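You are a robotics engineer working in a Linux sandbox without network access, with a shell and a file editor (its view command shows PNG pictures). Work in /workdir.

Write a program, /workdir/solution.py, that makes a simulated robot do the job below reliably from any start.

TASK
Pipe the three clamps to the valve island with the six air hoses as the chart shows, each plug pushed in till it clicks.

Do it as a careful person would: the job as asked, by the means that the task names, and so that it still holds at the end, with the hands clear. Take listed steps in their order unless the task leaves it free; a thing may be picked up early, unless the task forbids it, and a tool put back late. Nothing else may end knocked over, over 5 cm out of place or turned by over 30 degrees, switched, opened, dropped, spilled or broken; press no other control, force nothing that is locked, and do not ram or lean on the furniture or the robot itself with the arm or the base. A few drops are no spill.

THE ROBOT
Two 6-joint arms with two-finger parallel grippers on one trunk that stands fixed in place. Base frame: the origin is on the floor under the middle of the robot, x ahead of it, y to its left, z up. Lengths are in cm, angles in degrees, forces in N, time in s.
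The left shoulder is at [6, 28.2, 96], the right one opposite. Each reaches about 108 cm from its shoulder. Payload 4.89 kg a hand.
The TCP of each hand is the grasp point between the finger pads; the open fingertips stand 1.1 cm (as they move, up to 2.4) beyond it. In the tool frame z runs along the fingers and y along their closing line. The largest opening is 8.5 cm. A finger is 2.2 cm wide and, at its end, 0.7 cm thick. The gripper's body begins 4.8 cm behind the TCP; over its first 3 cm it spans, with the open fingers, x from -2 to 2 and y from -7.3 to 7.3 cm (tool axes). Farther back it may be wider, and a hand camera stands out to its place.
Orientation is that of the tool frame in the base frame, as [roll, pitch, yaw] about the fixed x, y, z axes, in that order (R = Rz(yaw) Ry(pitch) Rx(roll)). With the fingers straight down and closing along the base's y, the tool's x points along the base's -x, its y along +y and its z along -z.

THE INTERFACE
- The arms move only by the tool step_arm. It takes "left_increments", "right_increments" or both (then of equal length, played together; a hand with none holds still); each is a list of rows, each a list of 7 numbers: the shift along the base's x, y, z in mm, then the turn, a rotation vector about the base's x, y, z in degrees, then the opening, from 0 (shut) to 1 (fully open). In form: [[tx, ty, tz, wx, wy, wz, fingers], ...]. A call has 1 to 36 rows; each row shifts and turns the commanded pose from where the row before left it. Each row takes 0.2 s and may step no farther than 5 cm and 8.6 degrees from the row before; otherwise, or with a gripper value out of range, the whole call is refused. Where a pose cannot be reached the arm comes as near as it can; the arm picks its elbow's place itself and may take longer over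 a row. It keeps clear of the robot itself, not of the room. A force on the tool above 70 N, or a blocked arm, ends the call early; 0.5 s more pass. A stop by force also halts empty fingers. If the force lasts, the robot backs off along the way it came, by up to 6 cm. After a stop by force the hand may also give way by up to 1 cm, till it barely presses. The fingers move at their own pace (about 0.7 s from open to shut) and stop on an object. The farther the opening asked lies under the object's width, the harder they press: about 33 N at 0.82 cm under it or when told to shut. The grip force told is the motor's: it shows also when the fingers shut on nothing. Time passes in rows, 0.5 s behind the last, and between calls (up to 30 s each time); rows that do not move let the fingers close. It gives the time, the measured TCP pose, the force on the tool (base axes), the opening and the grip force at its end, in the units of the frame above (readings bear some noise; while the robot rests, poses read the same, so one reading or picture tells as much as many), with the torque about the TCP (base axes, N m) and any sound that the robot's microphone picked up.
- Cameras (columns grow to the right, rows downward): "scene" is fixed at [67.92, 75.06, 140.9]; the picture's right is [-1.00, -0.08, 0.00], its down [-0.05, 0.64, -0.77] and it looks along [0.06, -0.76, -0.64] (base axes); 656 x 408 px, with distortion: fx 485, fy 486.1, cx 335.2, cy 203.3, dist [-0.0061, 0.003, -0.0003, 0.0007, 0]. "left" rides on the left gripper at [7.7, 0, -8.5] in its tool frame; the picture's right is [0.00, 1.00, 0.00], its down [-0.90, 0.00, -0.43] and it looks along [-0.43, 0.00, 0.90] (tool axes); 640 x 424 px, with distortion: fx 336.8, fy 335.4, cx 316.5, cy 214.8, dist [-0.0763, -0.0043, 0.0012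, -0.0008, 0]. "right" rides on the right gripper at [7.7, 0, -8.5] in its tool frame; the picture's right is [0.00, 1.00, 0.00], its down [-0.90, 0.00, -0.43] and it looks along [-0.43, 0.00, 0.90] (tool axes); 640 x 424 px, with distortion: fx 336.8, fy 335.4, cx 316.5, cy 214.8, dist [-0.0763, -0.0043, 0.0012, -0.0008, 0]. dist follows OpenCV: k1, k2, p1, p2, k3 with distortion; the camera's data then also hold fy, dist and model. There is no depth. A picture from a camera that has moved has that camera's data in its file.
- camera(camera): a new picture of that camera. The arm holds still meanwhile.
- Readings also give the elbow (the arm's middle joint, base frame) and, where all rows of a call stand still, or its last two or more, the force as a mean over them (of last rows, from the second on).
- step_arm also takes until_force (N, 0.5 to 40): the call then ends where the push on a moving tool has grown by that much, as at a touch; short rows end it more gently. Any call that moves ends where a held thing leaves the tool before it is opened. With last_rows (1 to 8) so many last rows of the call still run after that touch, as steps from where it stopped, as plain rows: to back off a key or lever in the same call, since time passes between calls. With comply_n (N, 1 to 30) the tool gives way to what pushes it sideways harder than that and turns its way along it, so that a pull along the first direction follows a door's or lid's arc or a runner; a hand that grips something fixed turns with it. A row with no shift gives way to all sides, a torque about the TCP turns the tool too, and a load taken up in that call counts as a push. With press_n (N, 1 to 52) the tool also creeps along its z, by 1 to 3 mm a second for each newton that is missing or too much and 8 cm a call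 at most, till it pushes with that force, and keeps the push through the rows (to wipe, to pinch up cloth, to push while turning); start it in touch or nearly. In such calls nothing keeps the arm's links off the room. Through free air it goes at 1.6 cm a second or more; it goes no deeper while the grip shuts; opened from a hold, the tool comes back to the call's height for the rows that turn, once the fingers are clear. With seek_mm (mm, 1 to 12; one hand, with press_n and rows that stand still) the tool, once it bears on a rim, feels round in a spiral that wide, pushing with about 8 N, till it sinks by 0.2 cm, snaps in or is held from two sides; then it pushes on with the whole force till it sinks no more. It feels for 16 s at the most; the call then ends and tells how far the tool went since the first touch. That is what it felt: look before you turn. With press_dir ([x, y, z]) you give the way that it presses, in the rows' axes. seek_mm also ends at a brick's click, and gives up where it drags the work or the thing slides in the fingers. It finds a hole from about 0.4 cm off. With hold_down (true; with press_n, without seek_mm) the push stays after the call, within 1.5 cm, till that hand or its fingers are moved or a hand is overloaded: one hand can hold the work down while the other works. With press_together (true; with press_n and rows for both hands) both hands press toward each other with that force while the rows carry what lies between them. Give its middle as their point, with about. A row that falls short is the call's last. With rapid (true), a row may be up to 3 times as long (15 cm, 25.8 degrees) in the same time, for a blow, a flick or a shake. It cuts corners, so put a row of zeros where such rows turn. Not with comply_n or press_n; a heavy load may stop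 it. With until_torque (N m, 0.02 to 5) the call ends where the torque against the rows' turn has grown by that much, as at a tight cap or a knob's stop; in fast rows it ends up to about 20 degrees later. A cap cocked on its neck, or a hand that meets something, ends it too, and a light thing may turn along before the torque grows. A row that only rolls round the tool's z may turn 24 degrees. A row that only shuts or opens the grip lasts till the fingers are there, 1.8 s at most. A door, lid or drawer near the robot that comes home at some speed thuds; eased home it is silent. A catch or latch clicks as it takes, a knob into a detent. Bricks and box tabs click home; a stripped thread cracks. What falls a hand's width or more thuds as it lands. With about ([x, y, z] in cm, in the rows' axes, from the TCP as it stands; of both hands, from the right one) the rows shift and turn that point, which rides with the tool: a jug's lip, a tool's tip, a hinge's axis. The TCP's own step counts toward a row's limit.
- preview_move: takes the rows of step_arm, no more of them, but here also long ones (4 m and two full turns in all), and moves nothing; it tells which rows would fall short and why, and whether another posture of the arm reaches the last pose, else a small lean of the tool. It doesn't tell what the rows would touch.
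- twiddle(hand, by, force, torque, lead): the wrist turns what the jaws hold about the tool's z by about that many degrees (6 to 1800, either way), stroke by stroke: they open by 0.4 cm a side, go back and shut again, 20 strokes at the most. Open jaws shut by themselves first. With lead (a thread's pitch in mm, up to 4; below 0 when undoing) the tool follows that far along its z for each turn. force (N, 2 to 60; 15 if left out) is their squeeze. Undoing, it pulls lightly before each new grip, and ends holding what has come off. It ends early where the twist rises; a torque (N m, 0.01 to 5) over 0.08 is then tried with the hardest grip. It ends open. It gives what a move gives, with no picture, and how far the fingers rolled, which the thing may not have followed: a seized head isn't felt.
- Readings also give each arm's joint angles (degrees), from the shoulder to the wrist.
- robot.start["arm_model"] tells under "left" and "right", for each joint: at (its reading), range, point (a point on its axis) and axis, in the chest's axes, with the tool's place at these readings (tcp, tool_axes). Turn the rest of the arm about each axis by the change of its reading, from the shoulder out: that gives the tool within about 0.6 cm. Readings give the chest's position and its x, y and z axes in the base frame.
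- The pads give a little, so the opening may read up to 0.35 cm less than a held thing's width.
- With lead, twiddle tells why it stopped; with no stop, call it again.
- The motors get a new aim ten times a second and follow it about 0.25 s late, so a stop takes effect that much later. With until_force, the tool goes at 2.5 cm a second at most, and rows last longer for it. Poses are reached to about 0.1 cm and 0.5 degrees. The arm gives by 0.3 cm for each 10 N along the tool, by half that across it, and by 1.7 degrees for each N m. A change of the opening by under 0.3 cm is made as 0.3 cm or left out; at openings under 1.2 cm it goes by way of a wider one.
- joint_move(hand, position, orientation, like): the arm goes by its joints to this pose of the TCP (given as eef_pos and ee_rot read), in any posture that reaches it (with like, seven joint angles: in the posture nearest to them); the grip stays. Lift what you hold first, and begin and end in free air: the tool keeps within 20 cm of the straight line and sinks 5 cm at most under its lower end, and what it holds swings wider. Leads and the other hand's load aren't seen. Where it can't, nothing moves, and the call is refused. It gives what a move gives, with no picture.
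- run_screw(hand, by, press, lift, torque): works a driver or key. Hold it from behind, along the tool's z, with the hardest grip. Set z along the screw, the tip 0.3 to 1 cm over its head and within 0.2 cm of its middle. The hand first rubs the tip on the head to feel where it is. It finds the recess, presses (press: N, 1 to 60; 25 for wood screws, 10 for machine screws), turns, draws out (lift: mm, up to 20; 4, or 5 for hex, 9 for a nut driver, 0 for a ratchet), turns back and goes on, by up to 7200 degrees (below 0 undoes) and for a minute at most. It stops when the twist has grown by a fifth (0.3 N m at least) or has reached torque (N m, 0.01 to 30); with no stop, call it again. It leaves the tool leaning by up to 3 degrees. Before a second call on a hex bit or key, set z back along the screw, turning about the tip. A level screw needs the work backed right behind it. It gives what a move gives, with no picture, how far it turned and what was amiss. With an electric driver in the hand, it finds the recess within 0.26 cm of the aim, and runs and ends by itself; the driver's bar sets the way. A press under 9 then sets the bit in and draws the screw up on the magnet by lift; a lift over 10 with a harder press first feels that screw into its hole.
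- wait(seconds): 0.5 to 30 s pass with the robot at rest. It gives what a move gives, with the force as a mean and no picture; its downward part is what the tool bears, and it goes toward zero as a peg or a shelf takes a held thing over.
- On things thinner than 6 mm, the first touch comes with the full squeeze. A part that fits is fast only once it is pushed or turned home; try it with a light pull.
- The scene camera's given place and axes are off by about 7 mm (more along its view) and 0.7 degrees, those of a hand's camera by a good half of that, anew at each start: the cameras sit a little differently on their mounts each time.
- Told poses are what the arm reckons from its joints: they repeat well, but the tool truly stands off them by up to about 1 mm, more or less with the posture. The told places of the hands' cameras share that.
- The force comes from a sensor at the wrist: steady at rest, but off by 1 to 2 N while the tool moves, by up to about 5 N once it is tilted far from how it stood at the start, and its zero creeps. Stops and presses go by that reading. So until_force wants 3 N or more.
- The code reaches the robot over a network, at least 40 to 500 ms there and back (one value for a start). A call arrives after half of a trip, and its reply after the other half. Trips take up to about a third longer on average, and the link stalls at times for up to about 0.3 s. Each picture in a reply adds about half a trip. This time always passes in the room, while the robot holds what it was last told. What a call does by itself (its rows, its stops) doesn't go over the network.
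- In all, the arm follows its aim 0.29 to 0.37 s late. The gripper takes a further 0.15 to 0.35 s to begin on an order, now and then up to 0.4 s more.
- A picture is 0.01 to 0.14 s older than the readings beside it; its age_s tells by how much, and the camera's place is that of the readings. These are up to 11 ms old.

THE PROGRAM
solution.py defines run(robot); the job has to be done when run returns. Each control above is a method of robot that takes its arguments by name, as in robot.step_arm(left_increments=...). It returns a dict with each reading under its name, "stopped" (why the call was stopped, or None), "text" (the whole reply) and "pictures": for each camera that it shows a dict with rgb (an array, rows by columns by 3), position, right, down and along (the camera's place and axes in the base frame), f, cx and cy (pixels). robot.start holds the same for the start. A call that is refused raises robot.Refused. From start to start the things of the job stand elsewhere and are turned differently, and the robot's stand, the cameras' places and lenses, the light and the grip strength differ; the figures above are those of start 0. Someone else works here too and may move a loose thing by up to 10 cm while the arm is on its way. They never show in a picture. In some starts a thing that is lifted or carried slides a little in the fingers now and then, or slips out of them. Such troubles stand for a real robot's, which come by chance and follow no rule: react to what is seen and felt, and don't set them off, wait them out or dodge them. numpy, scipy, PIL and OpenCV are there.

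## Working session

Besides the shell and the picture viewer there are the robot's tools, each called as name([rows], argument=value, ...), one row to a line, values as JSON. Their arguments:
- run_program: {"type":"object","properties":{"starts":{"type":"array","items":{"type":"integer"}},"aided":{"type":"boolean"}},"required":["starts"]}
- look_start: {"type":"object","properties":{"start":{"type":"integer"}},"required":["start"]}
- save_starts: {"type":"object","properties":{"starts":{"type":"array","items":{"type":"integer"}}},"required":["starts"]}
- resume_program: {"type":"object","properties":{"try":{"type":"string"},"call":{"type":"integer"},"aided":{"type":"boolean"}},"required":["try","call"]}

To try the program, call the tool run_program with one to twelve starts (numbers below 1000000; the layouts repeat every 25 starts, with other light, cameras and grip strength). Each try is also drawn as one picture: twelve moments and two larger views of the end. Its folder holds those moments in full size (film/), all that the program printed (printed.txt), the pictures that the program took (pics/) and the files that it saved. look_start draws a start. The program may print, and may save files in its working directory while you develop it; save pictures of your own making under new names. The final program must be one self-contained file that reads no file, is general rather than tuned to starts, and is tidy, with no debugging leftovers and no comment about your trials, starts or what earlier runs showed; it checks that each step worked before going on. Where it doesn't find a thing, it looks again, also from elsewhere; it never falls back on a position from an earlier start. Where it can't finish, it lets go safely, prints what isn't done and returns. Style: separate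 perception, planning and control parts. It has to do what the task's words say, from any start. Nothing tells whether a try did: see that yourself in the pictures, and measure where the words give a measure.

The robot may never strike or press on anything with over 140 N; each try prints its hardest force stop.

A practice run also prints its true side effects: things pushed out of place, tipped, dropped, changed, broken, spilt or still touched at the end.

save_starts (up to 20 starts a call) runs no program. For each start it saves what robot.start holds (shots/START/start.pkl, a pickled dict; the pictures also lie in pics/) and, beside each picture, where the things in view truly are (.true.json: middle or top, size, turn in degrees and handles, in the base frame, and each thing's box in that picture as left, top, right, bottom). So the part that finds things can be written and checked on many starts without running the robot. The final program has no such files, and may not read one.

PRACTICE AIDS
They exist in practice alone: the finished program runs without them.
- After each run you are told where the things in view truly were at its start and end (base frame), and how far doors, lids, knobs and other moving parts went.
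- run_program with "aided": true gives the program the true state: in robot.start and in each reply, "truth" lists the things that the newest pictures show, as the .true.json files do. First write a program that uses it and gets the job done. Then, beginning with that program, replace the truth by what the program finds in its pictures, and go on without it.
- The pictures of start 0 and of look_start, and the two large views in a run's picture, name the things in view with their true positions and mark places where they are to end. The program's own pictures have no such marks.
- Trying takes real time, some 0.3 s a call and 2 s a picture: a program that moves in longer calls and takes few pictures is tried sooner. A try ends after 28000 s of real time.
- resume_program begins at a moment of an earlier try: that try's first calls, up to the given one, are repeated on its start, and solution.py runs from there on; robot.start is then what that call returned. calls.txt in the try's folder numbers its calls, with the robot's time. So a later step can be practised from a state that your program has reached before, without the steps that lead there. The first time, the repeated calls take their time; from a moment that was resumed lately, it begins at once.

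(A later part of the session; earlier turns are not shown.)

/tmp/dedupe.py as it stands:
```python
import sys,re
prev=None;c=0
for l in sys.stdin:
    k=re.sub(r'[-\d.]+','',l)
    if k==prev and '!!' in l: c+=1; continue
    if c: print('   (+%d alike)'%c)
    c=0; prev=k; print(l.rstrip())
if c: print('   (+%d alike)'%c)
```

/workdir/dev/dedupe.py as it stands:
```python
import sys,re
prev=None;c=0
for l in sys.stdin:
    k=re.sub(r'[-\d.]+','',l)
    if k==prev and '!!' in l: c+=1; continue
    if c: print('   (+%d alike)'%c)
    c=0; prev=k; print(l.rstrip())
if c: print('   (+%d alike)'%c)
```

run_program(starts=[100,101,104,105,111,112,114,115,118,120,121,123])

```text
start 100: the program ran to its end; ended at 590 s after 207 calls; force stops 0; side effects: none; picture: runs/023_start100/film.png
truly, at the start (base frame, cm): blue air hose middle [69.4, 34.3, 74.3]; blue hose plug middle [82.0, 34.6, 74.7], turned -100.0 degrees; blue hose plug middle [81.1, 29.8, 74.7], turned -100.0 degrees; red air hose middle [71.5, 19.0, 74.3]; red hose plug middle [84.1, 17.6, 74.7], turned -107.0 degrees; red hose plug middle [82.6, 13.0, 74.7], turned -107.0 degrees; red air hose middle [67.9, 9.2, 74.3]; red hose plug middle [80.2, 6.5, 74.7], turned -113.0 degrees; red hose plug middle [78.2, 2.1, 74.7], turned -113.0 degrees; blue air hose middle [66.3, -5.0, 74.3]; blue hose plug middle [78.7, -3.5, 74.7], turned -94.0 degrees; blue hose plug middle [78.4, -8.3, 74.7], turned -94.0 degrees; red air hose middle [63.5, -16.1, 74.3]; red hose plug middle [76.1, -16.9, 74.7], turned -105.0 degrees; red hose plug middle [74.8, -21.5, 74.7], turned -105.0 degrees; blue air hose middle [62.8, -31.9, 74.3]
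truly, at the end (base frame, cm): blue air hose middle [76.2, 17.6, 76.3]; blue hose plug middle [87.6, 27.6, 78.0], turned -90.0 degrees; blue hose plug middle [87.6, 8.0, 78.0], turned -90.0 degrees; red air hose middle [76.2, 13.9, 76.0]; red hose plug middle [87.6, 23.4, 78.0], turned -90.0 degrees; red hose plug middle [87.5, 4.0, 78.0], turned -90.0 degrees; red air hose middle [77.6, -1.2, 76.2]; red hose plug middle [87.5, 12.0, 78.0], turned -90.0 degrees; red hose plug middle [87.5, -15.6, 78.0], turned -91.0 degrees; blue air hose middle [77.8, 1.4, 76.2]; blue hose plug middle [87.6, 16.0, 78.0], turned -90.0 degrees; blue hose plug middle [87.5, -11.4, 78.0], turned -90.0 degrees; red air hose middle [76.6, -15.1, 76.1]; red hose plug middle [87.5, -4.0, 78.0], turned -90.0 degrees; red hose plug middle [87.5, -26.6, 78.0], turned -90.0 degrees; blue air hose middle [76.5, -11.1, 76.4]
PRINT All six hoses are fitted as the chart shows. | real 1131 cpu 27 calls 207

start 101: the program ran to its end; ended at 571 s after 216 calls; force stops 0; side effects: none; picture: runs/023_start101/film.png
truly, at the start (base frame, cm): blue air hose middle [69.6, 39.0, 74.3]; blue hose plug middle [81.3, 34.7, 74.7], turned -121.0 degrees; blue hose plug middle [78.8, 30.6, 74.7], turned -121.0 degrees; red air hose middle [58.3, 12.6, 74.3]; red hose plug middle [69.7, 18.0, 74.7], turned -75.0 degrees; red hose plug middle [70.9, 13.4, 74.7], turned -75.0 degrees; red air hose middle [66.9, 8.7, 74.3]; red hose plug middle [78.5, 14.4, 74.7], turned -84.0 degrees; red hose plug middle [79.0, 9.6, 74.7], turned -84.0 degrees; blue air hose middle [58.4, -1.8, 74.5]; blue hose plug middle [70.0, -0.2, 74.9], turned 104.0 degrees; blue hose plug middle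 [70.3, -5.5, 74.7], turned 69.0 degrees; red air hose middle [66.4, -12.2, 74.3]; red hose plug middle [78.9, -13.0, 74.7], turned -106.0 degrees; red hose plug middle [77.8, -17.7, 74.7], turned -105.0 degrees; blue air hose middle [61.3, -25.0, 74.3]
truly, at the end (base frame, cm): blue air hose middle [71.2, 17.6, 76.3]; blue hose plug middle [82.6, 27.6, 78.0], turned -90.0 degrees; blue hose plug middle [82.6, 8.0, 78.0], turned -90.0 degrees; red air hose middle [71.2, 13.7, 76.1]; red hose plug middle [82.6, 23.4, 78.0], turned -90.0 degrees; red hose plug middle [82.5, 4.0, 78.0], turned -90.0 degrees; red air hose middle [72.7, -2.2, 76.4]; red hose plug middle [82.6, 12.0, 78.0], turned -90.0 degrees; red hose plug middle [82.5, -15.6, 78.0], turned -90.0 degrees; blue air hose middle [72.6, 2.2, 76.2]; blue hose plug middle [82.5, -11.4, 78.0], turned 90.0 degrees; blue hose plug middle [82.6, 16.0, 78.0], turned 90.0 degrees; red air hose middle [71.8, -14.4, 76.2]; red hose plug middle [82.5, -4.0, 78.0], turned -90.0 degrees; red hose plug middle [82.5, -26.6, 78.0], turned -90.0 degrees; blue air hose middle [71.6, -12.1, 76.2]
PRINT All six hoses are fitted as the chart shows. | real 1130 cpu 29 calls 216

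start 104: the program ran to its end; ended at 1099 s after 450 calls; force stops 0; side effects: none; picture: runs/023_start104/film.png
truly, at the start (base frame, cm): blue air hose middle [67.8, 35.2, 74.3]; blue hose plug middle [80.3, 36.7, 74.7], turned -94.0 degrees; blue hose plug middle [79.9, 31.9, 74.7], turned -94.0 degrees; red air hose middle [67.9, 20.8, 74.5]; red hose plug middle [80.1, 24.2, 74.7], turned -84.0 degrees; red hose plug middle [80.4, 19.0, 74.8], turned -90.0 degrees; red air hose middle [72.8, 18.1, 74.4]; red hose plug middle [84.3, 13.2, 74.7], turned -125.0 degrees; red hose plug middle [81.8, 9.1, 74.7], turned -122.0 degrees; blue air hose middle [62.4, -0.8, 74.5]; blue hose plug middle [73.3, 5.0, 74.7], turned -73.0 degrees; blue hose plug middle [74.9, 0.9, 74.8], turned -74.0 degrees; red air hose middle [65.9, -5.5, 74.4]; red hose plug middle [77.7, -10.7, 74.7], turned -121.0 degrees; red hose plug middle [74.0, -14.8, 74.8], turned -127.0 degrees; blue air hose middle [72.4, -13.7, 74.3]
truly, at the end (base frame, cm): blue air hose middle [76.2, 22.8, 76.0]; blue hose plug middle [87.6, 32.6, 78.0], turned -90.0 degrees; blue hose plug middle [87.5, 13.0, 78.0], turned -90.0 degrees; red air hose middle [76.3, 17.8, 76.6]; red hose plug middle [87.6, 28.4, 78.0], turned -90.0 degrees; red hose plug middle [87.5, 9.0, 78.0], turned -90.0 degrees; red air hose middle [77.6, 3.5, 76.0]; red hose plug middle [87.5, 16.9, 78.0], turned -89.0 degrees; red hose plug middle [87.5, -10.6, 78.0], turned -91.0 degrees; blue air hose middle [77.5, 7.1, 77.3]; blue hose plug middle [87.5, -6.4, 78.0], turned 89.0 degrees; blue hose plug middle [87.5, 21.0, 78.0], turned 90.0 degrees; red air hose middle [76.7, -9.4, 76.1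]; red hose plug middle [87.5, 1.0, 78.0], turned -90.0 degrees; red hose plug middle [87.5, -21.6, 78.0], turned -91.0 degrees; blue air hose middle [76.8, -7.1, 76.2]
get at a blue plug | PRINT Looking again: the fingers cannot get at a blue plug | PRINT Looking again: the fingers cannot get at a blue plug | PRINT Looking again: the fingers cannot get at a blue plug | PRINT Looking again: the fingers cannot get at a blue plug | PRINT Looking again: something lies under the fingers | PRINT All six hoses are fitted as the chart shows. | real 2006 cpu 93 calls 450

start 105: the program ran to its end; ended at 587 s after 220 calls; force stops 0; side effects: none; picture: runs/023_start105/film.png
truly, at the start (base frame, cm): blue air hose middle [57.4, 39.9, 74.3]; blue hose plug middle [69.1, 35.4, 74.7], turned -122.0 degrees; blue hose plug middle [66.5, 31.3, 74.7], turned -122.0 degrees; red air hose middle [58.2, 19.0, 74.3]; red hose plug middle [69.7, 24.2, 74.7], turned -77.0 degrees; red hose plug middle [70.8, 19.5, 74.7], turned -77.0 degrees; red air hose middle [61.8, 6.8, 74.3]; red hose plug middle [73.7, 10.7, 74.7], turned -83.0 degrees; red hose plug middle [74.3, 5.9, 74.7], turned -83.0 degrees; blue air hose middle [60.7, -1.1, 74.3]; blue hose plug middle [72.8, 2.3, 74.7], turned -86.0 degrees; blue hose plug middle [73.1, -2.5, 74.7], turned -86.0 degrees; red air hose middle [58.8, -11.6, 74.3]; red hose plug middle [71.4, -10.8, 74.7], turned -98.0 degrees; red hose plug middle [70.7, -15.6, 74.7], turned -98.0 degrees; blue air hose middle [62.7, -29.8, 74.3]
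truly, at the end (base frame, cm): blue air hose middle [66.2, 22.6, 76.3]; blue hose plug middle [77.6, 32.6, 78.0], turned -90.0 degrees; blue hose plug middle [77.6, 13.0, 78.0], turned -90.0 degrees; red air hose middle [66.2, 18.9, 76.0]; red hose plug middle [77.6, 28.4, 78.0], turned -90.0 degrees; red hose plug middle [77.6, 9.0, 78.0], turned -90.0 degrees; red air hose middle [67.6, 3.8, 76.2]; red hose plug middle [77.6, 17.0, 78.0], turned -90.0 degrees; red hose plug middle [77.5, -10.6, 78.0], turned -91.0 degrees; blue air hose middle [67.8, 6.4, 76.2]; blue hose plug middle [77.6, 21.0, 78.0], turned -90.0 degrees; blue hose plug middle [77.5, -6.4, 78.0], turned -90.0 degrees; red air hose middle [66.6, -9.8, 76.0]; red hose plug middle [77.6, 1.0, 78.0], turned -90.0 degrees; red hose plug middle [77.5, -21.6, 78.0], turned -91.0 degrees; blue air hose middle [66.5, -6.1, 76.4]
PRINT Looking again: the fingers missed a hose or its plug and closed  | PRINT All six hoses are fitted as the chart shows. | real 1127 cpu 26 calls 220

start 111: the program ran to its end; ended at 592 s after 216 calls; force stops 0; side effects: none; picture: runs/023_start111/film.png
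truly, at the start (base frame, cm): blue air hose middle [56.6, 42.8, 74.3]; blue hose plug middle [68.2, 38.0, 74.7], turned -124.0 degrees; blue hose plug middle [65.6, 34.0, 74.7], turned -124.0 degrees; red air hose middle [60.8, 18.0, 74.3]; red hose plug middle [70.8, 25.7, 74.7], turned -63.0 degrees; red hose plug middle [72.9, 21.4, 74.7], turned -63.0 degrees; red air hose middle [54.7, 11.1, 74.5]; red hose plug middle [66.2, 16.0, 74.8], turned -76.0 degrees; red hose plug middle [67.4, 11.1, 74.7], turned -80.0 degrees; blue air hose middle [54.9, -0.2, 74.3]; blue hose plug middle [67.5, 0.1, 74.7], turned -99.0 degrees; blue hose plug middle [66.7, -4.6, 74.7], turned -99.0 degrees; red air hose middle [60.9, -14.1, 74.3]; red hose plug middle [73.4, -12.1, 74.7], turned -92.0 degrees; red hose plug middle [73.2, -16.9, 74.7], turned -92.0 degrees; blue air hose middle [64.1, -27.3, 74.3]
truly, at the end (base frame, cm): blue air hose middle [66.2, 22.9, 76.2]; blue hose plug middle [77.6, 32.6, 78.0], turned -90.0 degrees; blue hose plug middle [77.6, 13.0, 78.0], turned -90.0 degrees; red air hose middle [66.4, 19.5, 76.1]; red hose plug middle [77.6, 28.4, 78.0], turned -90.0 degrees; red hose plug middle [77.5, 9.0, 78.0], turned -90.0 degrees; red air hose middle [67.7, 4.2, 76.4]; red hose plug middle [77.5, 17.0, 78.0], turned -89.0 degrees; red hose plug middle [77.5, -10.6, 78.0], turned -91.0 degrees; blue air hose middle [67.7, 6.9, 76.3]; blue hose plug middle [77.5, 21.0, 78.0], turned -89.0 degrees; blue hose plug middle [77.5, -6.4, 78.0], turned -91.0 degrees; red air hose middle [66.6, -10.0, 76.1]; red hose plug middle [77.5, 1.0, 78.0], turned -90.0 degrees; red hose plug middle [77.5, -21.6, 78.0], turned -90.0 degrees; blue air hose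 middle [66.5, -6.1, 76.3]
PRINT All six hoses are fitted as the chart shows. | real 1136 cpu 24 calls 216

start 112: the program ran to its end; ended at 683 s after 231 calls; force stops 0; side effects: none; picture: runs/023_start112/film.png
truly, at the start (base frame, cm): blue air hose middle [79.9, 28.2, 74.3]; blue hose plug middle [91.4, 33.4, 74.7], turned -77.0 degrees; blue hose plug middle [92.4, 28.7, 74.7], turned -77.0 degrees; red air hose middle [64.6, 12.3, 74.3]; red hose plug middle [77.1, 13.9, 74.7], turned -94.0 degrees; red hose plug middle [76.7, 9.1, 74.7], turned -94.0 degrees; red air hose middle [65.7, 2.3, 74.3]; red hose plug middle [78.2, 3.8, 74.7], turned -95.0 degrees; red hose plug middle [77.8, -1.0, 74.7], turned -95.0 degrees; blue air hose middle [70.0, -9.2, 74.3]; blue hose plug middle [82.5, -7.6, 74.7], turned -94.0 degrees; blue hose plug middle [82.2, -12.4, 74.7], turned -94.0 degrees; red air hose middle [60.6, -15.9, 74.3]; red hose plug middle [73.1, -16.7, 74.7], turned -105.0 degrees; red hose plug middle [71.9, -21.4, 74.7], turned -105.0 degrees; blue air hose middle [65.4, -35.2, 74.3]
truly, at the end (base frame, cm): blue air hose middle [76.2, 12.6, 76.3]; blue hose plug middle [87.6, 22.6, 78.0], turned -90.0 degrees; blue hose plug middle [87.6, 3.0, 78.0], turned -90.0 degrees; red air hose middle [76.2, 8.7, 75.9]; red hose plug middle [87.5, 18.4, 78.0], turned -89.0 degrees; red hose plug middle [87.5, -1.0, 78.0], turned -90.0 degrees; red air hose middle [77.6, -6.2, 76.2]; red hose plug middle [87.5, 7.0, 78.0], turned -89.0 degrees; red hose plug middle [87.5, -20.6, 78.0], turned -91.0 degrees; blue air hose middle [77.8, -3.6, 76.2]; blue hose plug middle [87.5, 11.0, 78.0], turned -90.0 degrees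; blue hose plug middle [87.5, -16.4, 78.0], turned -90.0 degrees; red air hose middle [76.6, -20.1, 76.1]; red hose plug middle [87.5, -9.0, 78.0], turned -90.0 degrees; red hose plug middle [87.5, -31.6, 78.0], turned -90.0 degrees; blue air hose middle [76.5, -16.2, 76.3]
PRINT All six hoses are fitted as the chart shows. | real 1194 cpu 27 calls 231

start 114: the program ran to its end; ended at 710 s after 260 calls; force stops 0; side effects: none; picture: runs/023_start114/film.png
truly, at the start (base frame, cm): blue air hose middle [67.5, 33.0, 74.3]; blue hose plug middle [79.3, 37.5, 74.7], turned -80.0 degrees; blue hose plug middle [80.1, 32.7, 74.7], turned -80.0 degrees; red air hose middle [64.4, 24.3, 74.5]; red hose plug middle [76.8, 26.1, 74.7], turned -91.0 degrees; red hose plug middle [76.6, 22.9, 74.7], turned -88.0 degrees; red air hose middle [66.7, 19.5, 74.6]; red hose plug middle [76.2, 12.7, 74.9], turned 65.0 degrees; red hose plug middle [75.1, 10.5, 74.7], turned 36.0 degrees; blue air hose middle [58.9, -1.2, 74.3]; blue hose plug middle [69.8, 4.6, 74.7], turned -78.0 degrees; blue hose plug middle [71.7, 0.0, 74.7], turned -74.0 degrees; red air hose middle [56.7, -5.4, 74.5]; red hose plug middle [68.9, -8.3, 74.7], turned -110.0 degrees; red hose plug middle [67.4, -11.5, 74.7], turned -110.0 degrees; blue air hose middle [63.8, -14.6, 74.3]
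truly, at the end (base frame, cm): blue air hose middle [71.3, 21.8, 76.3]; blue hose plug middle [82.6, 32.6, 78.0], turned -90.0 degrees; blue hose plug middle [82.6, 13.0, 78.0], turned -90.0 degrees; red air hose middle [72.7, 17.0, 76.3]; red hose plug middle [82.6, 28.4, 78.0], turned -89.0 degrees; red hose plug middle [82.5, 9.0, 78.0], turned -91.0 degrees; red air hose middle [72.8, 4.0, 76.2]; red hose plug middle [82.5, -10.6, 78.0], turned 88.0 degrees; red hose plug middle [82.5, 16.9, 78.0], turned 91.0 degrees; blue air hose middle [72.7, 6.8, 76.4]; blue hose plug middle [82.6, 21.0, 78.0], turned -90.0 degrees; blue hose plug middle [82.5, -6.4, 78.0], turned -90.0 degrees; red air hose middle [71.6, -9.3, 76.4]; red hose plug middle [82.5, 1.0, 78.0], turned -90.0 degrees; red hose plug middle [82.5, -21.6, 78.0], turned -90.0 degrees; blue air hose middle [71.7, -7.1, 76.3]
PRINT Looking again: a blue plug has slipped out of the fingers | PRINT All six hoses are fitted as the chart shows. | real 1377 cpu 35 calls 260

start 115: the program ran to its end; ended at 652 s after 229 calls; force stops 0; side effects: none; picture: runs/023_start115/film.png
truly, at the start (base frame, cm): blue air hose middle [50.4, 10.5, 74.3]; blue hose plug middle [63.0, 11.5, 74.7], turned -96.0 degrees; blue hose plug middle [62.4, 6.8, 74.7], turned -96.0 degrees; red air hose middle [57.8, 8.3, 74.6]; red hose plug middle [69.5, 12.1, 74.7], turned -86.0 degrees; red hose plug middle [69.9, 7.3, 74.7], turned -86.0 degrees; red air hose middle [56.3, -1.7, 74.3]; red hose plug middle [68.7, 0.3, 74.7], turned -92.0 degrees; red hose plug middle [68.6, -4.5, 74.7], turned -92.0 degrees; blue air hose middle [62.7, -13.3, 74.3]; blue hose plug middle [74.7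, -9.6, 74.7], turned -84.0 degrees; blue hose plug middle [75.2, -14.4, 74.7], turned -84.0 degrees; red air hose middle [58.1, -23.7, 74.5]; red hose plug middle [68.7, -16.7, 74.7], turned -66.0 degrees; red hose plug middle [70.6, -21.8, 74.8], turned -72.0 degrees; blue air hose middle [65.8, -29.6, 74.3]
truly, at the end (base frame, cm): blue air hose middle [66.3, 13.2, 76.0]; blue hose plug middle [77.6, 22.6, 78.0], turned -90.0 degrees; blue hose plug middle [77.5, 3.0, 78.0], turned -90.0 degrees; red air hose middle [70.6, 8.5, 78.2]; red hose plug middle [77.6, 18.4, 78.0], turned -90.0 degrees; red hose plug middle [77.5, -1.0, 78.0], turned -91.0 degrees; red air hose middle [67.8, -6.1, 76.4]; red hose plug middle [77.6, 7.0, 78.0], turned -90.0 degrees; red hose plug middle [77.5, -20.6, 78.0], turned -90.0 degrees; blue air hose middle [67.4, -3.2, 76.4]; blue hose plug middle [77.5, 10.9, 78.0], turned -89.0 degrees; blue hose plug middle [77.5, -16.4, 78.0], turned -90.0 degrees; red air hose middle [66.7, -20.5, 76.1]; red hose plug middle [77.5, -9.0, 78.0], turned -90.0 degrees; red hose plug middle [77.5, -31.6, 78.0], turned -90.0 degrees; blue air hose middle [66.5, -16.1, 76.3]
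PRINT All six hoses are fitted as the chart shows. | real 1263 cpu 27 calls 229

start 118: the program ran to its end; ended at 743 s after 276 calls; force stops 0; side effects: none; picture: runs/023_start118/film.png
truly, at the start (base frame, cm): blue air hose middle [64.4, 38.7, 74.3]; blue hose plug middle [76.0, 33.9, 74.7], turned -124.0 degrees; blue hose plug middle [73.4, 29.9, 74.7], turned -124.0 degrees; red air hose middle [67.2, 20.1, 74.3]; red hose plug middle [79.6, 21.6, 74.7], turned -94.0 degrees; red hose plug middle [79.3, 16.9, 74.7], turned -94.0 degrees; red air hose middle [60.0, 7.2, 74.5]; red hose plug middle [71.6, 11.6, 74.7], turned -78.0 degrees; red hose plug middle [72.0, 9.4, 74.7], turned -69.0 degrees; blue air hose middle [59.4, 0.2, 74.5]; blue hose plug middle [71.4, 1.9, 74.7], turned -94.0 degrees; blue hose plug middle [72.1, -2.3, 74.7], turned -93.0 degrees; red air hose middle [65.3, -15.5, 74.3]; red hose plug middle [77.2, -11.7, 74.7], turned -84.0 degrees; red hose plug middle [77.8, -16.5, 74.7], turned -84.0 degrees; blue air hose middle [70.8, -27.6, 74.3]
truly, at the end (base frame, cm): blue air hose middle [71.2, 22.9, 76.1]; blue hose plug middle [82.6, 32.6, 78.0], turned -90.0 degrees; blue hose plug middle [82.5, 13.0, 78.0], turned -90.0 degrees; red air hose middle [74.5, 18.0, 77.2]; red hose plug middle [82.6, 28.4, 78.0], turned -90.0 degrees; red hose plug middle [82.5, 9.0, 78.0], turned -91.0 degrees; red air hose middle [73.3, 3.3, 76.9]; red hose plug middle [82.6, 17.0, 78.0], turned 89.0 degrees; red hose plug middle [82.5, -10.6, 78.0], turned -91.0 degrees; blue air hose middle [72.4, 7.7, 76.6]; blue hose plug middle [82.5, 20.9, 78.0], turned -89.0 degrees; blue hose plug middle [82.5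, -6.4, 78.0], turned -91.0 degrees; red air hose middle [71.8, -9.3, 76.3]; red hose plug middle [82.5, 1.0, 78.0], turned -90.0 degrees; red hose plug middle [82.5, -21.6, 78.0], turned -91.0 degrees; blue air hose middle [71.6, -6.9, 76.2]
PRINT Looking again: a red plug did not go in | PRINT Looking again: a red plug did not go in | PRINT Looking again: the fingers missed a red plug and closed to 0.36  | PRINT All six hoses are fitted as the chart shows. | real 1501 cpu 32 calls 276

start 120: the program ran to its end; ended at 596 s after 211 calls; force stops 0; side effects: none; picture: runs/023_start120/film.png
truly, at the start (base frame, cm): blue air hose middle [61.7, 37.5, 74.3]; blue hose plug middle [74.3, 38.4, 74.7], turned -97.0 degrees; blue hose plug middle [73.7, 33.6, 74.7], turned -97.0 degrees; red air hose middle [63.6, 25.3, 74.3]; red hose plug middle [76.0, 23.4, 74.7], turned -110.0 degrees; red hose plug middle [74.4, 18.9, 74.7], turned -110.0 degrees; red air hose middle [60.1, 14.4, 74.3]; red hose plug middle [71.9, 10.2, 74.7], turned -121.0 degrees; red hose plug middle [69.5, 6.1, 74.7], turned -121.0 degrees; blue air hose middle [64.3, 3.1, 74.3]; blue hose plug middle [77.1, 3.7, 74.7], turned -106.0 degrees; blue hose plug middle [75.8, -0.9, 74.7], turned -106.0 degrees; red air hose middle [65.9, -15.1, 74.3]; red hose plug middle [76.9, -9.2, 74.7], turned -72.0 degrees; red hose plug middle [78.5, -13.5, 74.7], turned -75.0 degrees; blue air hose middle [61.3, -24.1, 74.5]
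truly, at the end (base frame, cm): blue air hose middle [71.2, 22.6, 76.3]; blue hose plug middle [82.6, 32.6, 78.0], turned -90.0 degrees; blue hose plug middle [82.6, 13.0, 78.0], turned -90.0 degrees; red air hose middle [71.2, 18.9, 75.9]; red hose plug middle [82.5, 28.4, 78.0], turned -90.0 degrees; red hose plug middle [82.5, 9.0, 78.0], turned -91.0 degrees; red air hose middle [72.6, 3.4, 76.5]; red hose plug middle [82.6, 17.0, 78.0], turned -90.0 degrees; red hose plug middle [82.5, -10.6, 78.0], turned -90.0 degrees; blue air hose middle [72.6, 6.8, 76.1]; blue hose plug middle [82.5, 21.0, 78.0], turned -90.0 degrees; blue hose plug middle [82.5, -6.4, 78.0], turned -91.0 degrees; red air hose middle [71.6, -10.1, 76.0]; red hose plug middle [82.5, 1.0, 78.0], turned -90.0 degrees; red hose plug middle [82.5, -21.6, 78.0], turned -90.0 degrees; blue air hose middle [74.9, -6.3, 78.4]
PRINT All six hoses are fitted as the chart shows. | real 1130 cpu 23 calls 211

start 121: the program ran to its end; ended at 600 s after 219 calls; force stops 0; side effects: none; picture: runs/023_start121/film.png
truly, at the start (base frame, cm): blue air hose middle [71.3, 19.9, 74.3]; blue hose plug middle [82.2, 26.2, 74.7], turned -71.0 degrees; blue hose plug middle [83.7, 21.6, 74.7], turned -71.0 degrees; red air hose middle [65.5, -2.2, 74.6]; red hose plug middle [74.3, 7.0, 74.7], turned -54.0 degrees; red hose plug middle [76.8, 3.0, 74.7], turned -55.0 degrees; red air hose middle [72.6, 4.0, 74.9]; red hose plug middle [83.8, -0.9, 74.7], turned -121.0 degrees; red hose plug middle [81.3, -5.0, 74.7], turned -121.0 degrees; blue air hose middle [66.4, -5.2, 74.6]; blue hose plug middle [78.0, -10.7, 74.8], turned -126.0 degrees; blue hose plug middle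 [74.5, -14.5, 74.7], turned -128.0 degrees; red air hose middle [67.2, -28.8, 74.3]; red hose plug middle [79.0, -24.3, 74.7], turned -80.0 degrees; red hose plug middle [79.8, -29.1, 74.7], turned -80.0 degrees; blue air hose middle [60.1, -40.2, 74.3]
truly, at the end (base frame, cm): blue air hose middle [76.1, 7.5, 76.4]; blue hose plug middle [87.6, 17.6, 78.0], turned -90.0 degrees; blue hose plug middle [87.5, -2.0, 78.0], turned -90.0 degrees; red air hose middle [76.1, 4.0, 76.1]; red hose plug middle [87.5, 13.4, 78.0], turned -89.0 degrees; red hose plug middle [87.5, -6.0, 78.0], turned -91.0 degrees; red air hose middle [77.5, -11.8, 76.2]; red hose plug middle [87.5, 2.0, 78.0], turned -89.0 degrees; red hose plug middle [87.5, -25.6, 78.0], turned -91.0 degrees; blue air hose middle [77.6, -7.6, 76.5]; blue hose plug middle [87.6, 6.0, 78.0], turned -90.0 degrees; blue hose plug middle [87.5, -21.4, 78.0], turned -90.0 degrees; red air hose middle [76.6, -25.2, 75.9]; red hose plug middle [87.5, -14.0, 78.0], turned -90.0 degrees; red hose plug middle [87.5, -36.6, 78.0], turned -90.0 degrees; blue air hose middle [76.5, -21.1, 76.3]
PRINT All six hoses are fitted as the chart shows. | real 1170 cpu 29 calls 219

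start 123: the program ran to its end; ended at 645 s after 244 calls; force stops 0; side effects: none; picture: runs/023_start123/film.png
truly, at the start (base frame, cm): blue air hose middle [65.0, 37.3, 74.3]; blue hose plug middle [77.2, 40.4, 74.7], turned -86.0 degrees; blue hose plug middle [77.5, 35.6, 74.7], turned -87.0 degrees; red air hose middle [63.6, 19.3, 74.3]; red hose plug middle [71.5, 27.9, 74.7], turned -57.0 degrees; red hose plug middle [73.7, 27.4, 74.7], turned -43.0 degrees; red air hose middle [66.0, 15.7, 74.6]; red hose plug middle [78.5, 14.5, 74.7], turned -101.0 degrees; red hose plug middle [77.8, 12.6, 74.7], turned -96.0 degrees; blue air hose middle [65.0, -2.0, 74.3]; blue hose plug middle [74.9, 5.7, 74.7], turned -63.0 degrees; blue hose plug middle [77.2, 1.5, 74.7], turned -64.0 degrees; red air hose middle [66.6, -15.3, 74.3]; red hose plug middle [74.7, -5.9, 74.7], turned -54.0 degrees; red hose plug middle [78.3, -10.2, 74.7], turned -59.0 degrees; blue air hose middle [60.3, -17.6, 74.7]
truly, at the end (base frame, cm): blue air hose middle [71.4, 26.2, 76.4]; blue hose plug middle [82.6, 37.6, 78.0], turned -90.0 degrees; blue hose plug middle [82.5, 18.0, 78.0], turned -90.0 degrees; red air hose middle [71.2, 24.1, 76.2]; red hose plug middle [82.6, 33.4, 78.0], turned -90.0 degrees; red hose plug middle [82.6, 14.0, 78.0], turned -90.0 degrees; red air hose middle [72.8, 8.7, 76.2]; red hose plug middle [82.6, 22.0, 78.0], turned -90.0 degrees; red hose plug middle [82.5, -5.6, 78.0], turned -91.0 degrees; blue air hose middle [72.6, 11.5, 76.3]; blue hose plug middle [82.6, 26.0, 78.0], turned -89.0 degrees; blue hose plug middle [82.5, -1.4, 78.0], turned -90.0 degrees; red air hose middle [71.7, -5.7, 76.1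]; red hose plug middle [82.5, 6.0, 78.0], turned -90.0 degrees; red hose plug middle [82.5, -16.6, 78.0], turned -90.0 degrees; blue air hose middle [75.8, -1.2, 77.8]
PRINT Looking again: a red plug did not go in | PRINT All six hoses are fitted as the chart shows. | real 1331 cpu 30 calls 244
```

```bash
cd /workdir; sed -i 's/held p-?\\d s\\S+ -?0.\[0-2\]\\d,-?0.\[0-2\]\\d,-?0.\[0-2\]\\d SNAP/held p-?\\d s\\S+ -?0.[0-2]\\d,-?0.[0-2]\\d,-?0.[0-2]\\d room\\S+ SNAP/' dev/brief.py; python3 dev/brief.py '023_*' | python3 dev/dedupe.py | cut -c1-250
```

```text
===== 023_start100  chart ok bench 74.01 real 1131 cpu 27 calls 207
.3.9
#53 9 r(-6.2,12.7,h-17) 5 c0.08 l15 o2.7 z2.75 BACK1.0 held p0 s0.96 -0.03,0.11,-0.01 room1.07 SNAP .1
#84 3 b(-10.5,-8.6,h-5) 8 c0.37 r0 o2.5 z2.50 SLIDE3.4/1.0 held p0 s0.83 0.06,0.03,0.01 room0.99 SNAP .2.4.0.7.11.6.10
#206 seats !! DONE n12 -0.16..-0.07
===== 023_start101  chart ok bench 74.01 real 1130 cpu 29 calls 216
.2.8.6.10
#83 7 r(-5.0,-13.3,h-15) 7 c2.00 haul0.33 HAUL@(-9,-12)by(-7,-0) r0 o1.3 z2.45 .7.11.9.3.5.1.4.0
#215 seats !! DONE n12 -0.19..-0.09
===== 023_start104  chart ok bench 73.96 real 2006 cpu 93 calls 450
#23 7 r(-11.1,-15.9,h-32) 7 c0.49 l15 o2.5 z2.70 SLIDE-3.4/1.0 BACK3.9 held p0 s0.96 0.05,-0.00,0.01 room0.47 SNAP
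#41 8 r(-14.6,-20.2,h-60) 11 c0.23 r0 o2.2 z2.55 BACK2.0 held p-0 s0.96 0.02,-0.06,-0.01 room0.68 SNAP .3.9.4.0
#117 6 r(-8.5,17.0,h12) 5 c0.57 l0 o2.5 z2.50 SLIDE-3.4/1.0 BACK3.8 held p-0 s0.88 0.26,-0.03,0.00 room0.69 SNAP
#135 11 r(-2.6,22.1,h17) 1 c0.00 l15 o2.7 z2.75 GUARD UNHOOK GUARD GUARD !! a hose holds a red plug back
#149 11 r(-2.5,23.9,h29) 1 c1.41 haul0.34 HAUL@(-7,21)by(-4,-6) l0 o1.3 z2.45 .1
#176 0 b(-14.9,-1.8,h-8) 2 c0.36 l0 o2.5 z2.50 SLIDE3.4/1.0 GUARD UNHOOK held p-0 s0.83 -0.12,-0.05,-0.02 room0.78 SNAP
#195 4 b(-8.4,8.2,h45) 8 nogrip nogrip nogrip haul5.21 HAUL@(-12,5)by(-2,-9) l0 o1.3 z2.45 !! something lies under the fingers
#210 4 b(-10.1,6.8,h-23) 8 nogrip nogrip nogrip nohaul !! the fingers cannot get at a blue plug
   (+2 alike)
#258 2 b(-2.6,-24.4,h-21) 10 nogrip nogrip nogrip haul0.50 HAUL@(-7,-23)by(-5,5) r0 o1.3 z2.45
#279 2 b(-2.3,-24.4,h-32) 10 nogrip nogrip nogrip haul0.58 HAUL@(-10,-20)by(-5,5) r0 o1.3 z2.45 .10
#315 4 b(-7.3,9.6,h42) 8 nogrip nogrip nogrip nohaul !! the fingers cannot get at a blue plug
   (+5 alike)
#378 4 b(-10.1,6.9,h-25) 8 c15.56 haul4.85 HAUL@(-7,10)by(-11,-11) l20 o2.1 z2.78 !! something lies under the fingers
#390 4 b(-7.9,9.3,h45) 8 nogrip nogrip nogrip haul8.72 HAUL@(-12,6)by(-2,-9) l0 o1.3 z2.45 GUARD
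#402 4 b(-1.9,14.6,h44) 8 nogrip nogrip nogrip haul7.49 HAUL@(-17,5)by(-7,13) l0 o1.3 z2.49 GUARD SNAG
#416 4 b(-8.9,4.8,h-57) 8 raised 0.3 c4.97 haul1.84 HAUL@(-8,4)by(-4,-6) l20 o3.0 z2.78 BACK7.0 GUARD SNAG SNAG
#432 4 b(-11.0,1.4,h-60) 8 c0.38 r0 o2.5 z2.50 SLIDE3.4/1.0 held p-0 s1.00 0.03,-0.06,-0.01 room0.99 SNAP
#449 seats !! DONE n12 -0.10..-0.04
===== 023_start105  chart ok bench 73.89 real 1127 cpu 26 calls 220
.9.3.5.1.8.2.4.0
#146 9 r(-7.6,-16.3,h-8) 7 c0.19 r15 o2.7 z2.75 BACK1.0 held p0 s0.88 0.12,-0.03,0.01 room1.21 SNAP .11
#177 4 b(-4.6,-30.8,h10) 6 raised 0.3 c0.00 r15 o2.7 z3.02 held p0 s0.88 -0.11,-0.03,-0.01 room0.50 NOSNAP SNAP
#193 0 b(-6.5,-28.8,h-46) 10 c1.95 haul1.15 HAUL@(-6,-30)by(-0,-7) r35 o1.5 z2.76 !! the fingers missed a hose or its plug and closed to 1.44 cm
#204 0 b(-6.7,-28.5,h-47) 10 c1.27 r15 o2.7 z2.75 held p0 s0.96 -0.37,-0.03,-0.03 room0.23 SNAP
#219 seats !! DONE n12 -0.14..-0.01
===== 023_start111  chart ok bench 74.04 real 1136 cpu 24 calls 216
#26 11 r(-12.8,10.7,h14) 3 c0.45 l0 o2.5 z2.50 SLIDE3.4/1.0 held p-0 s1.00 -0.08,-0.09,-0.02 room0.84 SNAP .9.5.1.4.0.2
#133 2 b(-3.4,-14.2,h-57) 8 c0.25 r25 o2.7 z2.79 BACK1.3 held p-15 s0.67 -0.29,-0.02,-0.21 room1.09 seek[0.57,-0.1,0.39] held p-0 s0.75 0.10,0.03,0.01 room1.20 seek[0.84,0.08,0.26] SNAP .7.11.6
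#200 4 b(-7.4,-28.7,h-46) 10 c0.42 r0 o2.7 z2.55 held p-0 s0.83 -0.23,0.02,-0.02 room0.98 SNAP
#215 seats !! DONE n12 -0.17..-0.07
===== 023_start112  chart ok bench 74.00 real 1194 cpu 27 calls 231
.3.9.5.1.8.2
#113 5 b(3.5,33.0,h12) 4 nogrip nogrip nogrip haul0.46 HAUL@(-4,31)by(-7,-2) l0 o1.3 z2.45
#125 5 b(-2.7,30.8,h10) 4 c1.65 haul0.32 HAUL@(-7,30)by(-5,-5) l0 o1.3 z2.45
#137 5 b(-7.2,23.7,h-16) 4 c0.36 l0 o2.5 z2.50 SLIDE-2.6/1.6 BACK1.8 held p-0 s0.96 -0.04,-0.08,-0.01 room0.48 SNAP .0.7.11.6.10
#230 seats !! DONE n12 -0.12..-0.06
===== 023_start114  chart ok bench 74.07 real 1377 cpu 35 calls 260
#26 10 r(-7.6,7.4,h-25) 9 c0.39 r0 o2.5 z2.50 SLIDE3.4/1.0 held p2 s0.71 0.06,0.04,0.04 room0.90 seek[0.98,0.02,-0.07] SNAP
#44 9 r(-12.0,-20.0,h-102) 3 raised 0.3 c0.01 l15 o2.7 z3.07 BACK1.4 held p0 s0.71 0.18,0.07,0.03 room0.82 seek[0.89,0.05,0.32] SNAP
#61 1 b(-3.8,27.2,h10) 4 c0.00 l15 o2.7 z2.75 GUARD !! a blue plug has slipped out of the fingers
#72 1 b(-3.8,26.4,h8) 4 c0.46 l0 o2.5 z2.50 SLIDE-4.1/1.0 held p0 s0.92 -0.12,0.04,-0.01 room0.44 SNAP .0
#104 11 r(-6.3,15.3,h68) 5 nogrip nogrip nogrip haul1.01 HAUL@(-6,17)by(-0,7) l0 o2.4 z2.55 BACK7.0 .5.1
#146 2 b(-12.4,-5.2,h-4) 2 c0.42 l0 o2.5 z2.50 SLIDE3.4/1.0 GUARD UNHOOK held p0 s0.79 -0.09,0.04,-0.01 room0.80 SNAP
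#165 0 b(-6.4,-17.9,h-76) 8 c3.10 haul1.49 HAUL@(-6,-20)by(-7,-0) r0 o1.5 z2.55 .8
#192 4 b(-8.9,-25.8,h-39) 6 c0.42 r0 o2.5 z2.50 SLIDE3.4/1.0 held p-0 s0.96 -0.63,0.05,-0.21 room0.33 SNAP .10
#224 7 r(-14.5,-14.3,h-69) 7 c0.41 l0 o2.5 z2.50 SLIDE-2.6/1.6 BACK2.3 held p-1 s0.83 0.67,0.05,0.02 room1.18 SNAP
#242 6 r(-15.2,-18.5,h-60) 11 c0.48 r0 o2.5 z2.50 SLIDE3.4/1.0 held p-0 s0.75 0.21,0.04,0.00 room1.15 SNAP
#259 seats !! DONE n12 -0.14..-0.04
===== 023_start115  chart ok bench 73.90 real 1263 cpu 27 calls 229
#26 2 b(-16.0,16.1,h-6) 0 c1.69 haul1.76 l0 o2.5 z2.50 SLIDE4.9/0.0 held p0 s0.88 0.01,0.12,-0.00 room1.07 SNAP
#43 0 b(-9.8,13.1,h-42) 4 c1.11 l0 o2.5 z2.50 SLIDE4.9/0.0 held p-0 s0.92 0.07,0.12,0.00 room0.86 SNAP
#60 11 r(-11.5,9.4,h-62) 5 c0.62 l0 o2.5 z2.50 SLIDE3.4/1.0 held p-0 s0.92 0.06,0.19,-0.00 room1.04 SNAP .1.8.2.7.11
#152 8 r(-10.2,4.5,h-6) 3 c0.86 l0 o2.7 z2.55 BACK3.1 held p-0 s0.88 0.31,0.19,0.01 room1.43 SNAP SNAG .9
#185 1 b(-1.8,-30.3,h-38) 6 nogrip nogrip nogrip haul1.31 HAUL@(-19,-24)by(-12,-3) r0 o1.3 z2.45
#197 1 b(-11.1,-26.3,h-11) 6 c0.23 r15 o2.7 z2.75 BACK1.0 held p0 s0.96 0.02,0.00,-0.00 room1.07 SNAP .10
#228 seats !! DONE n12 -0.16..-0.08
===== 023_start118  chart ok bench 74.06 real 1501 cpu 32 calls 276
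.5.1.8.2.7.11
#113 5 b(-0.6,-31.9,h-6) 6 nogrip nogrip nogrip haul0.56 HAUL@(-5,-32)by(-7,-0) r0 o1.3 z2.45 .6.10
#155 6 r(-10.9,5.3,h52) 9 c0.49 r0 o2.5 z2.50 SLIDE-3.4/1.0 BACK2.8 held p-0 s0.92 0.10,0.12,-0.01 room0.65 SNAP
#173 8 r(-13.0,7.0,h45) 3 c1.25 haul0.47 l0 o2.5 z2.50 SLIDE4.9/0.0 held p-1 s0.92 -1.72,0.09,-0.27 room-0.79 BADHOLD t1 PUTDOWN(-12,2)h0 !! a red plug did not go in
#189 8 r(-9.9,1.8,h-69) 3 nogrip nogrip nogrip haul1.09 HAUL@(-18,-2)by(-11,-11) l0 o1.3 z2.45 GUARD SNAG
#203 8 r(-11.8,1.7,h-83) 3 c0.00 l15 o2.7 z2.75 held p-7 s0.79 1.48,0.17,0.64 room2.03 BADHOLD t22 PUTDOWN(-9,8)h0 !! a red plug did not go in
#217 8 r(-6.9,2.8,h-94) 3 raised 0.6 c1.86 haul2.50 l0 o2.5 z3.07 SLIDE-5.4/1.0 BACK6.0 !! the fingers missed a red plug and closed to 0.36 cm .4.0
#260 8 r(-7.2,0.3,h-110) 3 raised 0.5 c0.09 l15 o2.7 z3.25 held p-0 s0.83 0.24,0.17,0.04 room0.82 SNAP
#275 seats !! DONE n12 -0.17..-0.09
===== 023_start120  chart ok bench 73.86 real 1130 cpu 23 calls 211
.5.1.2.8.7.11
#113 7 r(-11.9,4.8,h-31) 3 c0.65 l0 o2.5 z2.50 SLIDE4.9/0.0 held p-0 s0.75 -0.02,0.06,-0.01 room0.85 SNAP .9
#145 1 b(-12.4,-35.0,h-36) 6 c0.00 r15 o2.7 z2.75 held p2 s1.00 0.12,-0.03,0.05 room0.77 seek[1.14,0.04,-0.07] NOSNAP SNAP
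#162 0 b(-14.7,-21.9,h-96) 10 c0.36 r0 o2.5 z2.50 SLIDE3.4/1.0 held p-1 s0.96 -0.59,-0.04,-0.06 room0.34 NOSNAP SNAP .4.0
#210 seats !! DONE n12 -0.12..-0.07
===== 023_start121  chart ok bench 74.01 real 1170 cpu 29 calls 219
.7.11.3.9.5.1
#113 3 b(-13.4,-4.9,h-64) 2 c4.32 haul1.09 HAUL@(-15,10)by(-13,7) l0 o1.8 z3.29 GUARD
#125 3 b(-15.8,2.0,h-68) 2 c0.41 l0 o2.5 z2.50 SLIDE-2.6/1.6 BACK3.7 held p-0 s0.83 0.29,0.15,0.00 room0.82 SNAP .8.6.10.4.0
#218 seats !! DONE n12 -0.18..-0.05
===== 023_start123  chart ok bench 74.02 real 1331 cpu 30 calls 244
.8.2.7.11
#86 11 r(-6.1,2.2,h-7) 9 c0.50 l0 o2.5 z2.50 SLIDE-3.4/1.0 held p-0 s0.83 0.22,0.09,-0.00 room0.69 SNAP
#103 10 r(-2.7,4.4,h-10) 3 c0.00 l15 o2.7 z2.75 GUARD UNHOOK held p-0 s0.92 -0.07,0.13,-0.02 room0.56 SNAP .4.0.6
#165 1 b(-15.7,-23.0,h-100) 10 c0.36 r0 o2.5 z2.50 SLIDE3.4/1.0 held p-1 s1.00 -0.47,0.03,-0.07 room0.42 NOSNAP NOSNAP NOCLICK
#183 seats n10 -0.17..0.43
#183 1 PRESS 10 r15 o2.6 z5.97 SNAP
#193 9 r(-10.3,16.6,h47) 5 c0.54 l0 o2.5 z2.50 SLIDE4.9/0.0 held p-1 s0.96 -1.76,0.11,-0.27 room-0.86 BADHOLD t1 PUTDOWN(-9,3)h-0 !! a red plug did not go in
#209 9 r(-9.8,5.2,h-41) 5 raised 0.3 c0.36 l0 o2.5 z2.75 SLIDE3.2/1.0 held p0 s0.92 -0.34,0.11,-0.03 room0.39 SNAP
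#226 8 r(-2.6,21.6,h21) 1 c0.00 l15 o2.7 z2.75 GUARD UNHOOK held p0 s1.00 -0.12,0.12,-0.01 room0.51 SNAP
#243 seats !! DONE n12 -0.16..-0.09
```

```bash
cd /workdir/dev; python3 t14.py 023_start104:195,210,315,390,402,416 2>&1 | cut -c1-330
```

```text
[0.2 0.2 0.2]
023_start104 195 score 0.00 [(0.0, 2.3), (0.0, 4.7), (0.0, 4.7), (0.0, 3.7), (0.0, 3.5), (2.5, 4.4)] 5.21
[0.2 0.2 0.2]
023_start104 210 score 0.00 [(0.0, 2.9), (0.0, 4.3), (0.0, 5.9), (0.0, 5.1), (0.0, 2.3)] None
[0.2 0.2 0.2]
023_start104 315 score 0.00 [(0.0, 5.9), (0.0, 5.4), (0.0, 3.8), (0.0, 3.0)] None
[0.2 0.2 0.2]
023_start104 390 score 0.00 [(0.0, 6.0), (0.0, 5.8), (0.0, 3.6), (0.0, 3.3), (0.0, 2.3), (2.5, 10.2), (3.5, 5.5)] 6.79
[1.2 1.4 1.8 2.2 1.8 2.  1.8 1.6 1.4 1.  1.  1.4 1.6 2.  2.2 2.8 3.  3.4 3.6 4.  4.  4. ]
023_start104 402 score 0.00 [(5.5, 16.5), (6.5, 16.7), (9.5, 11.7), (10.5, 2.6), (11.5, 5.8), (12.5, 9.6), (13.5, 9.6), (14.5, 6.7), (15.5, 3.8), (16.5, 1.8), (17.5, 1.0), (18.5, 0.9), (19.5, 0.8), (20.5, 1.2), (21.5, 1.3), (22.5, 1.9), (23.5, 2.2), (24.5, 1.9), (25.5, 5.4), (26.5, 7.5), (27.5, 5.9)] 5.6
[1.6 2.  2.2 2.2 2.  2.  1.4 1.  0.6 0.4 0.2 0.8 1.2 1.6 2.2 2.6 3.2 3.6 3.8 4.2 4.2 4.2]
023_start104 416 score 0.78 [(0.0, 5.4), (0.0, 3.6), (0.0, 1.6), (0.0, 1.7), (0.0, 2.0), (1.5, 9.9), (2.5, 6.8), (3.5, 5.0), (4.5, 3.1), (5.5, 2.5), (6.5, 4.0), (7.5, 5.0), (8.5, 4.4), (9.5, 4.5), (10.5, 5.0), (11.5, 7.8), (12.5, 6.9), (13.5, 4.4), (14.5, 1.0), (15.5, 0.8), (16.5, 0.8), (17.5, 3.3), (18.5, 3.9), (19.5, 1.5), (20
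```

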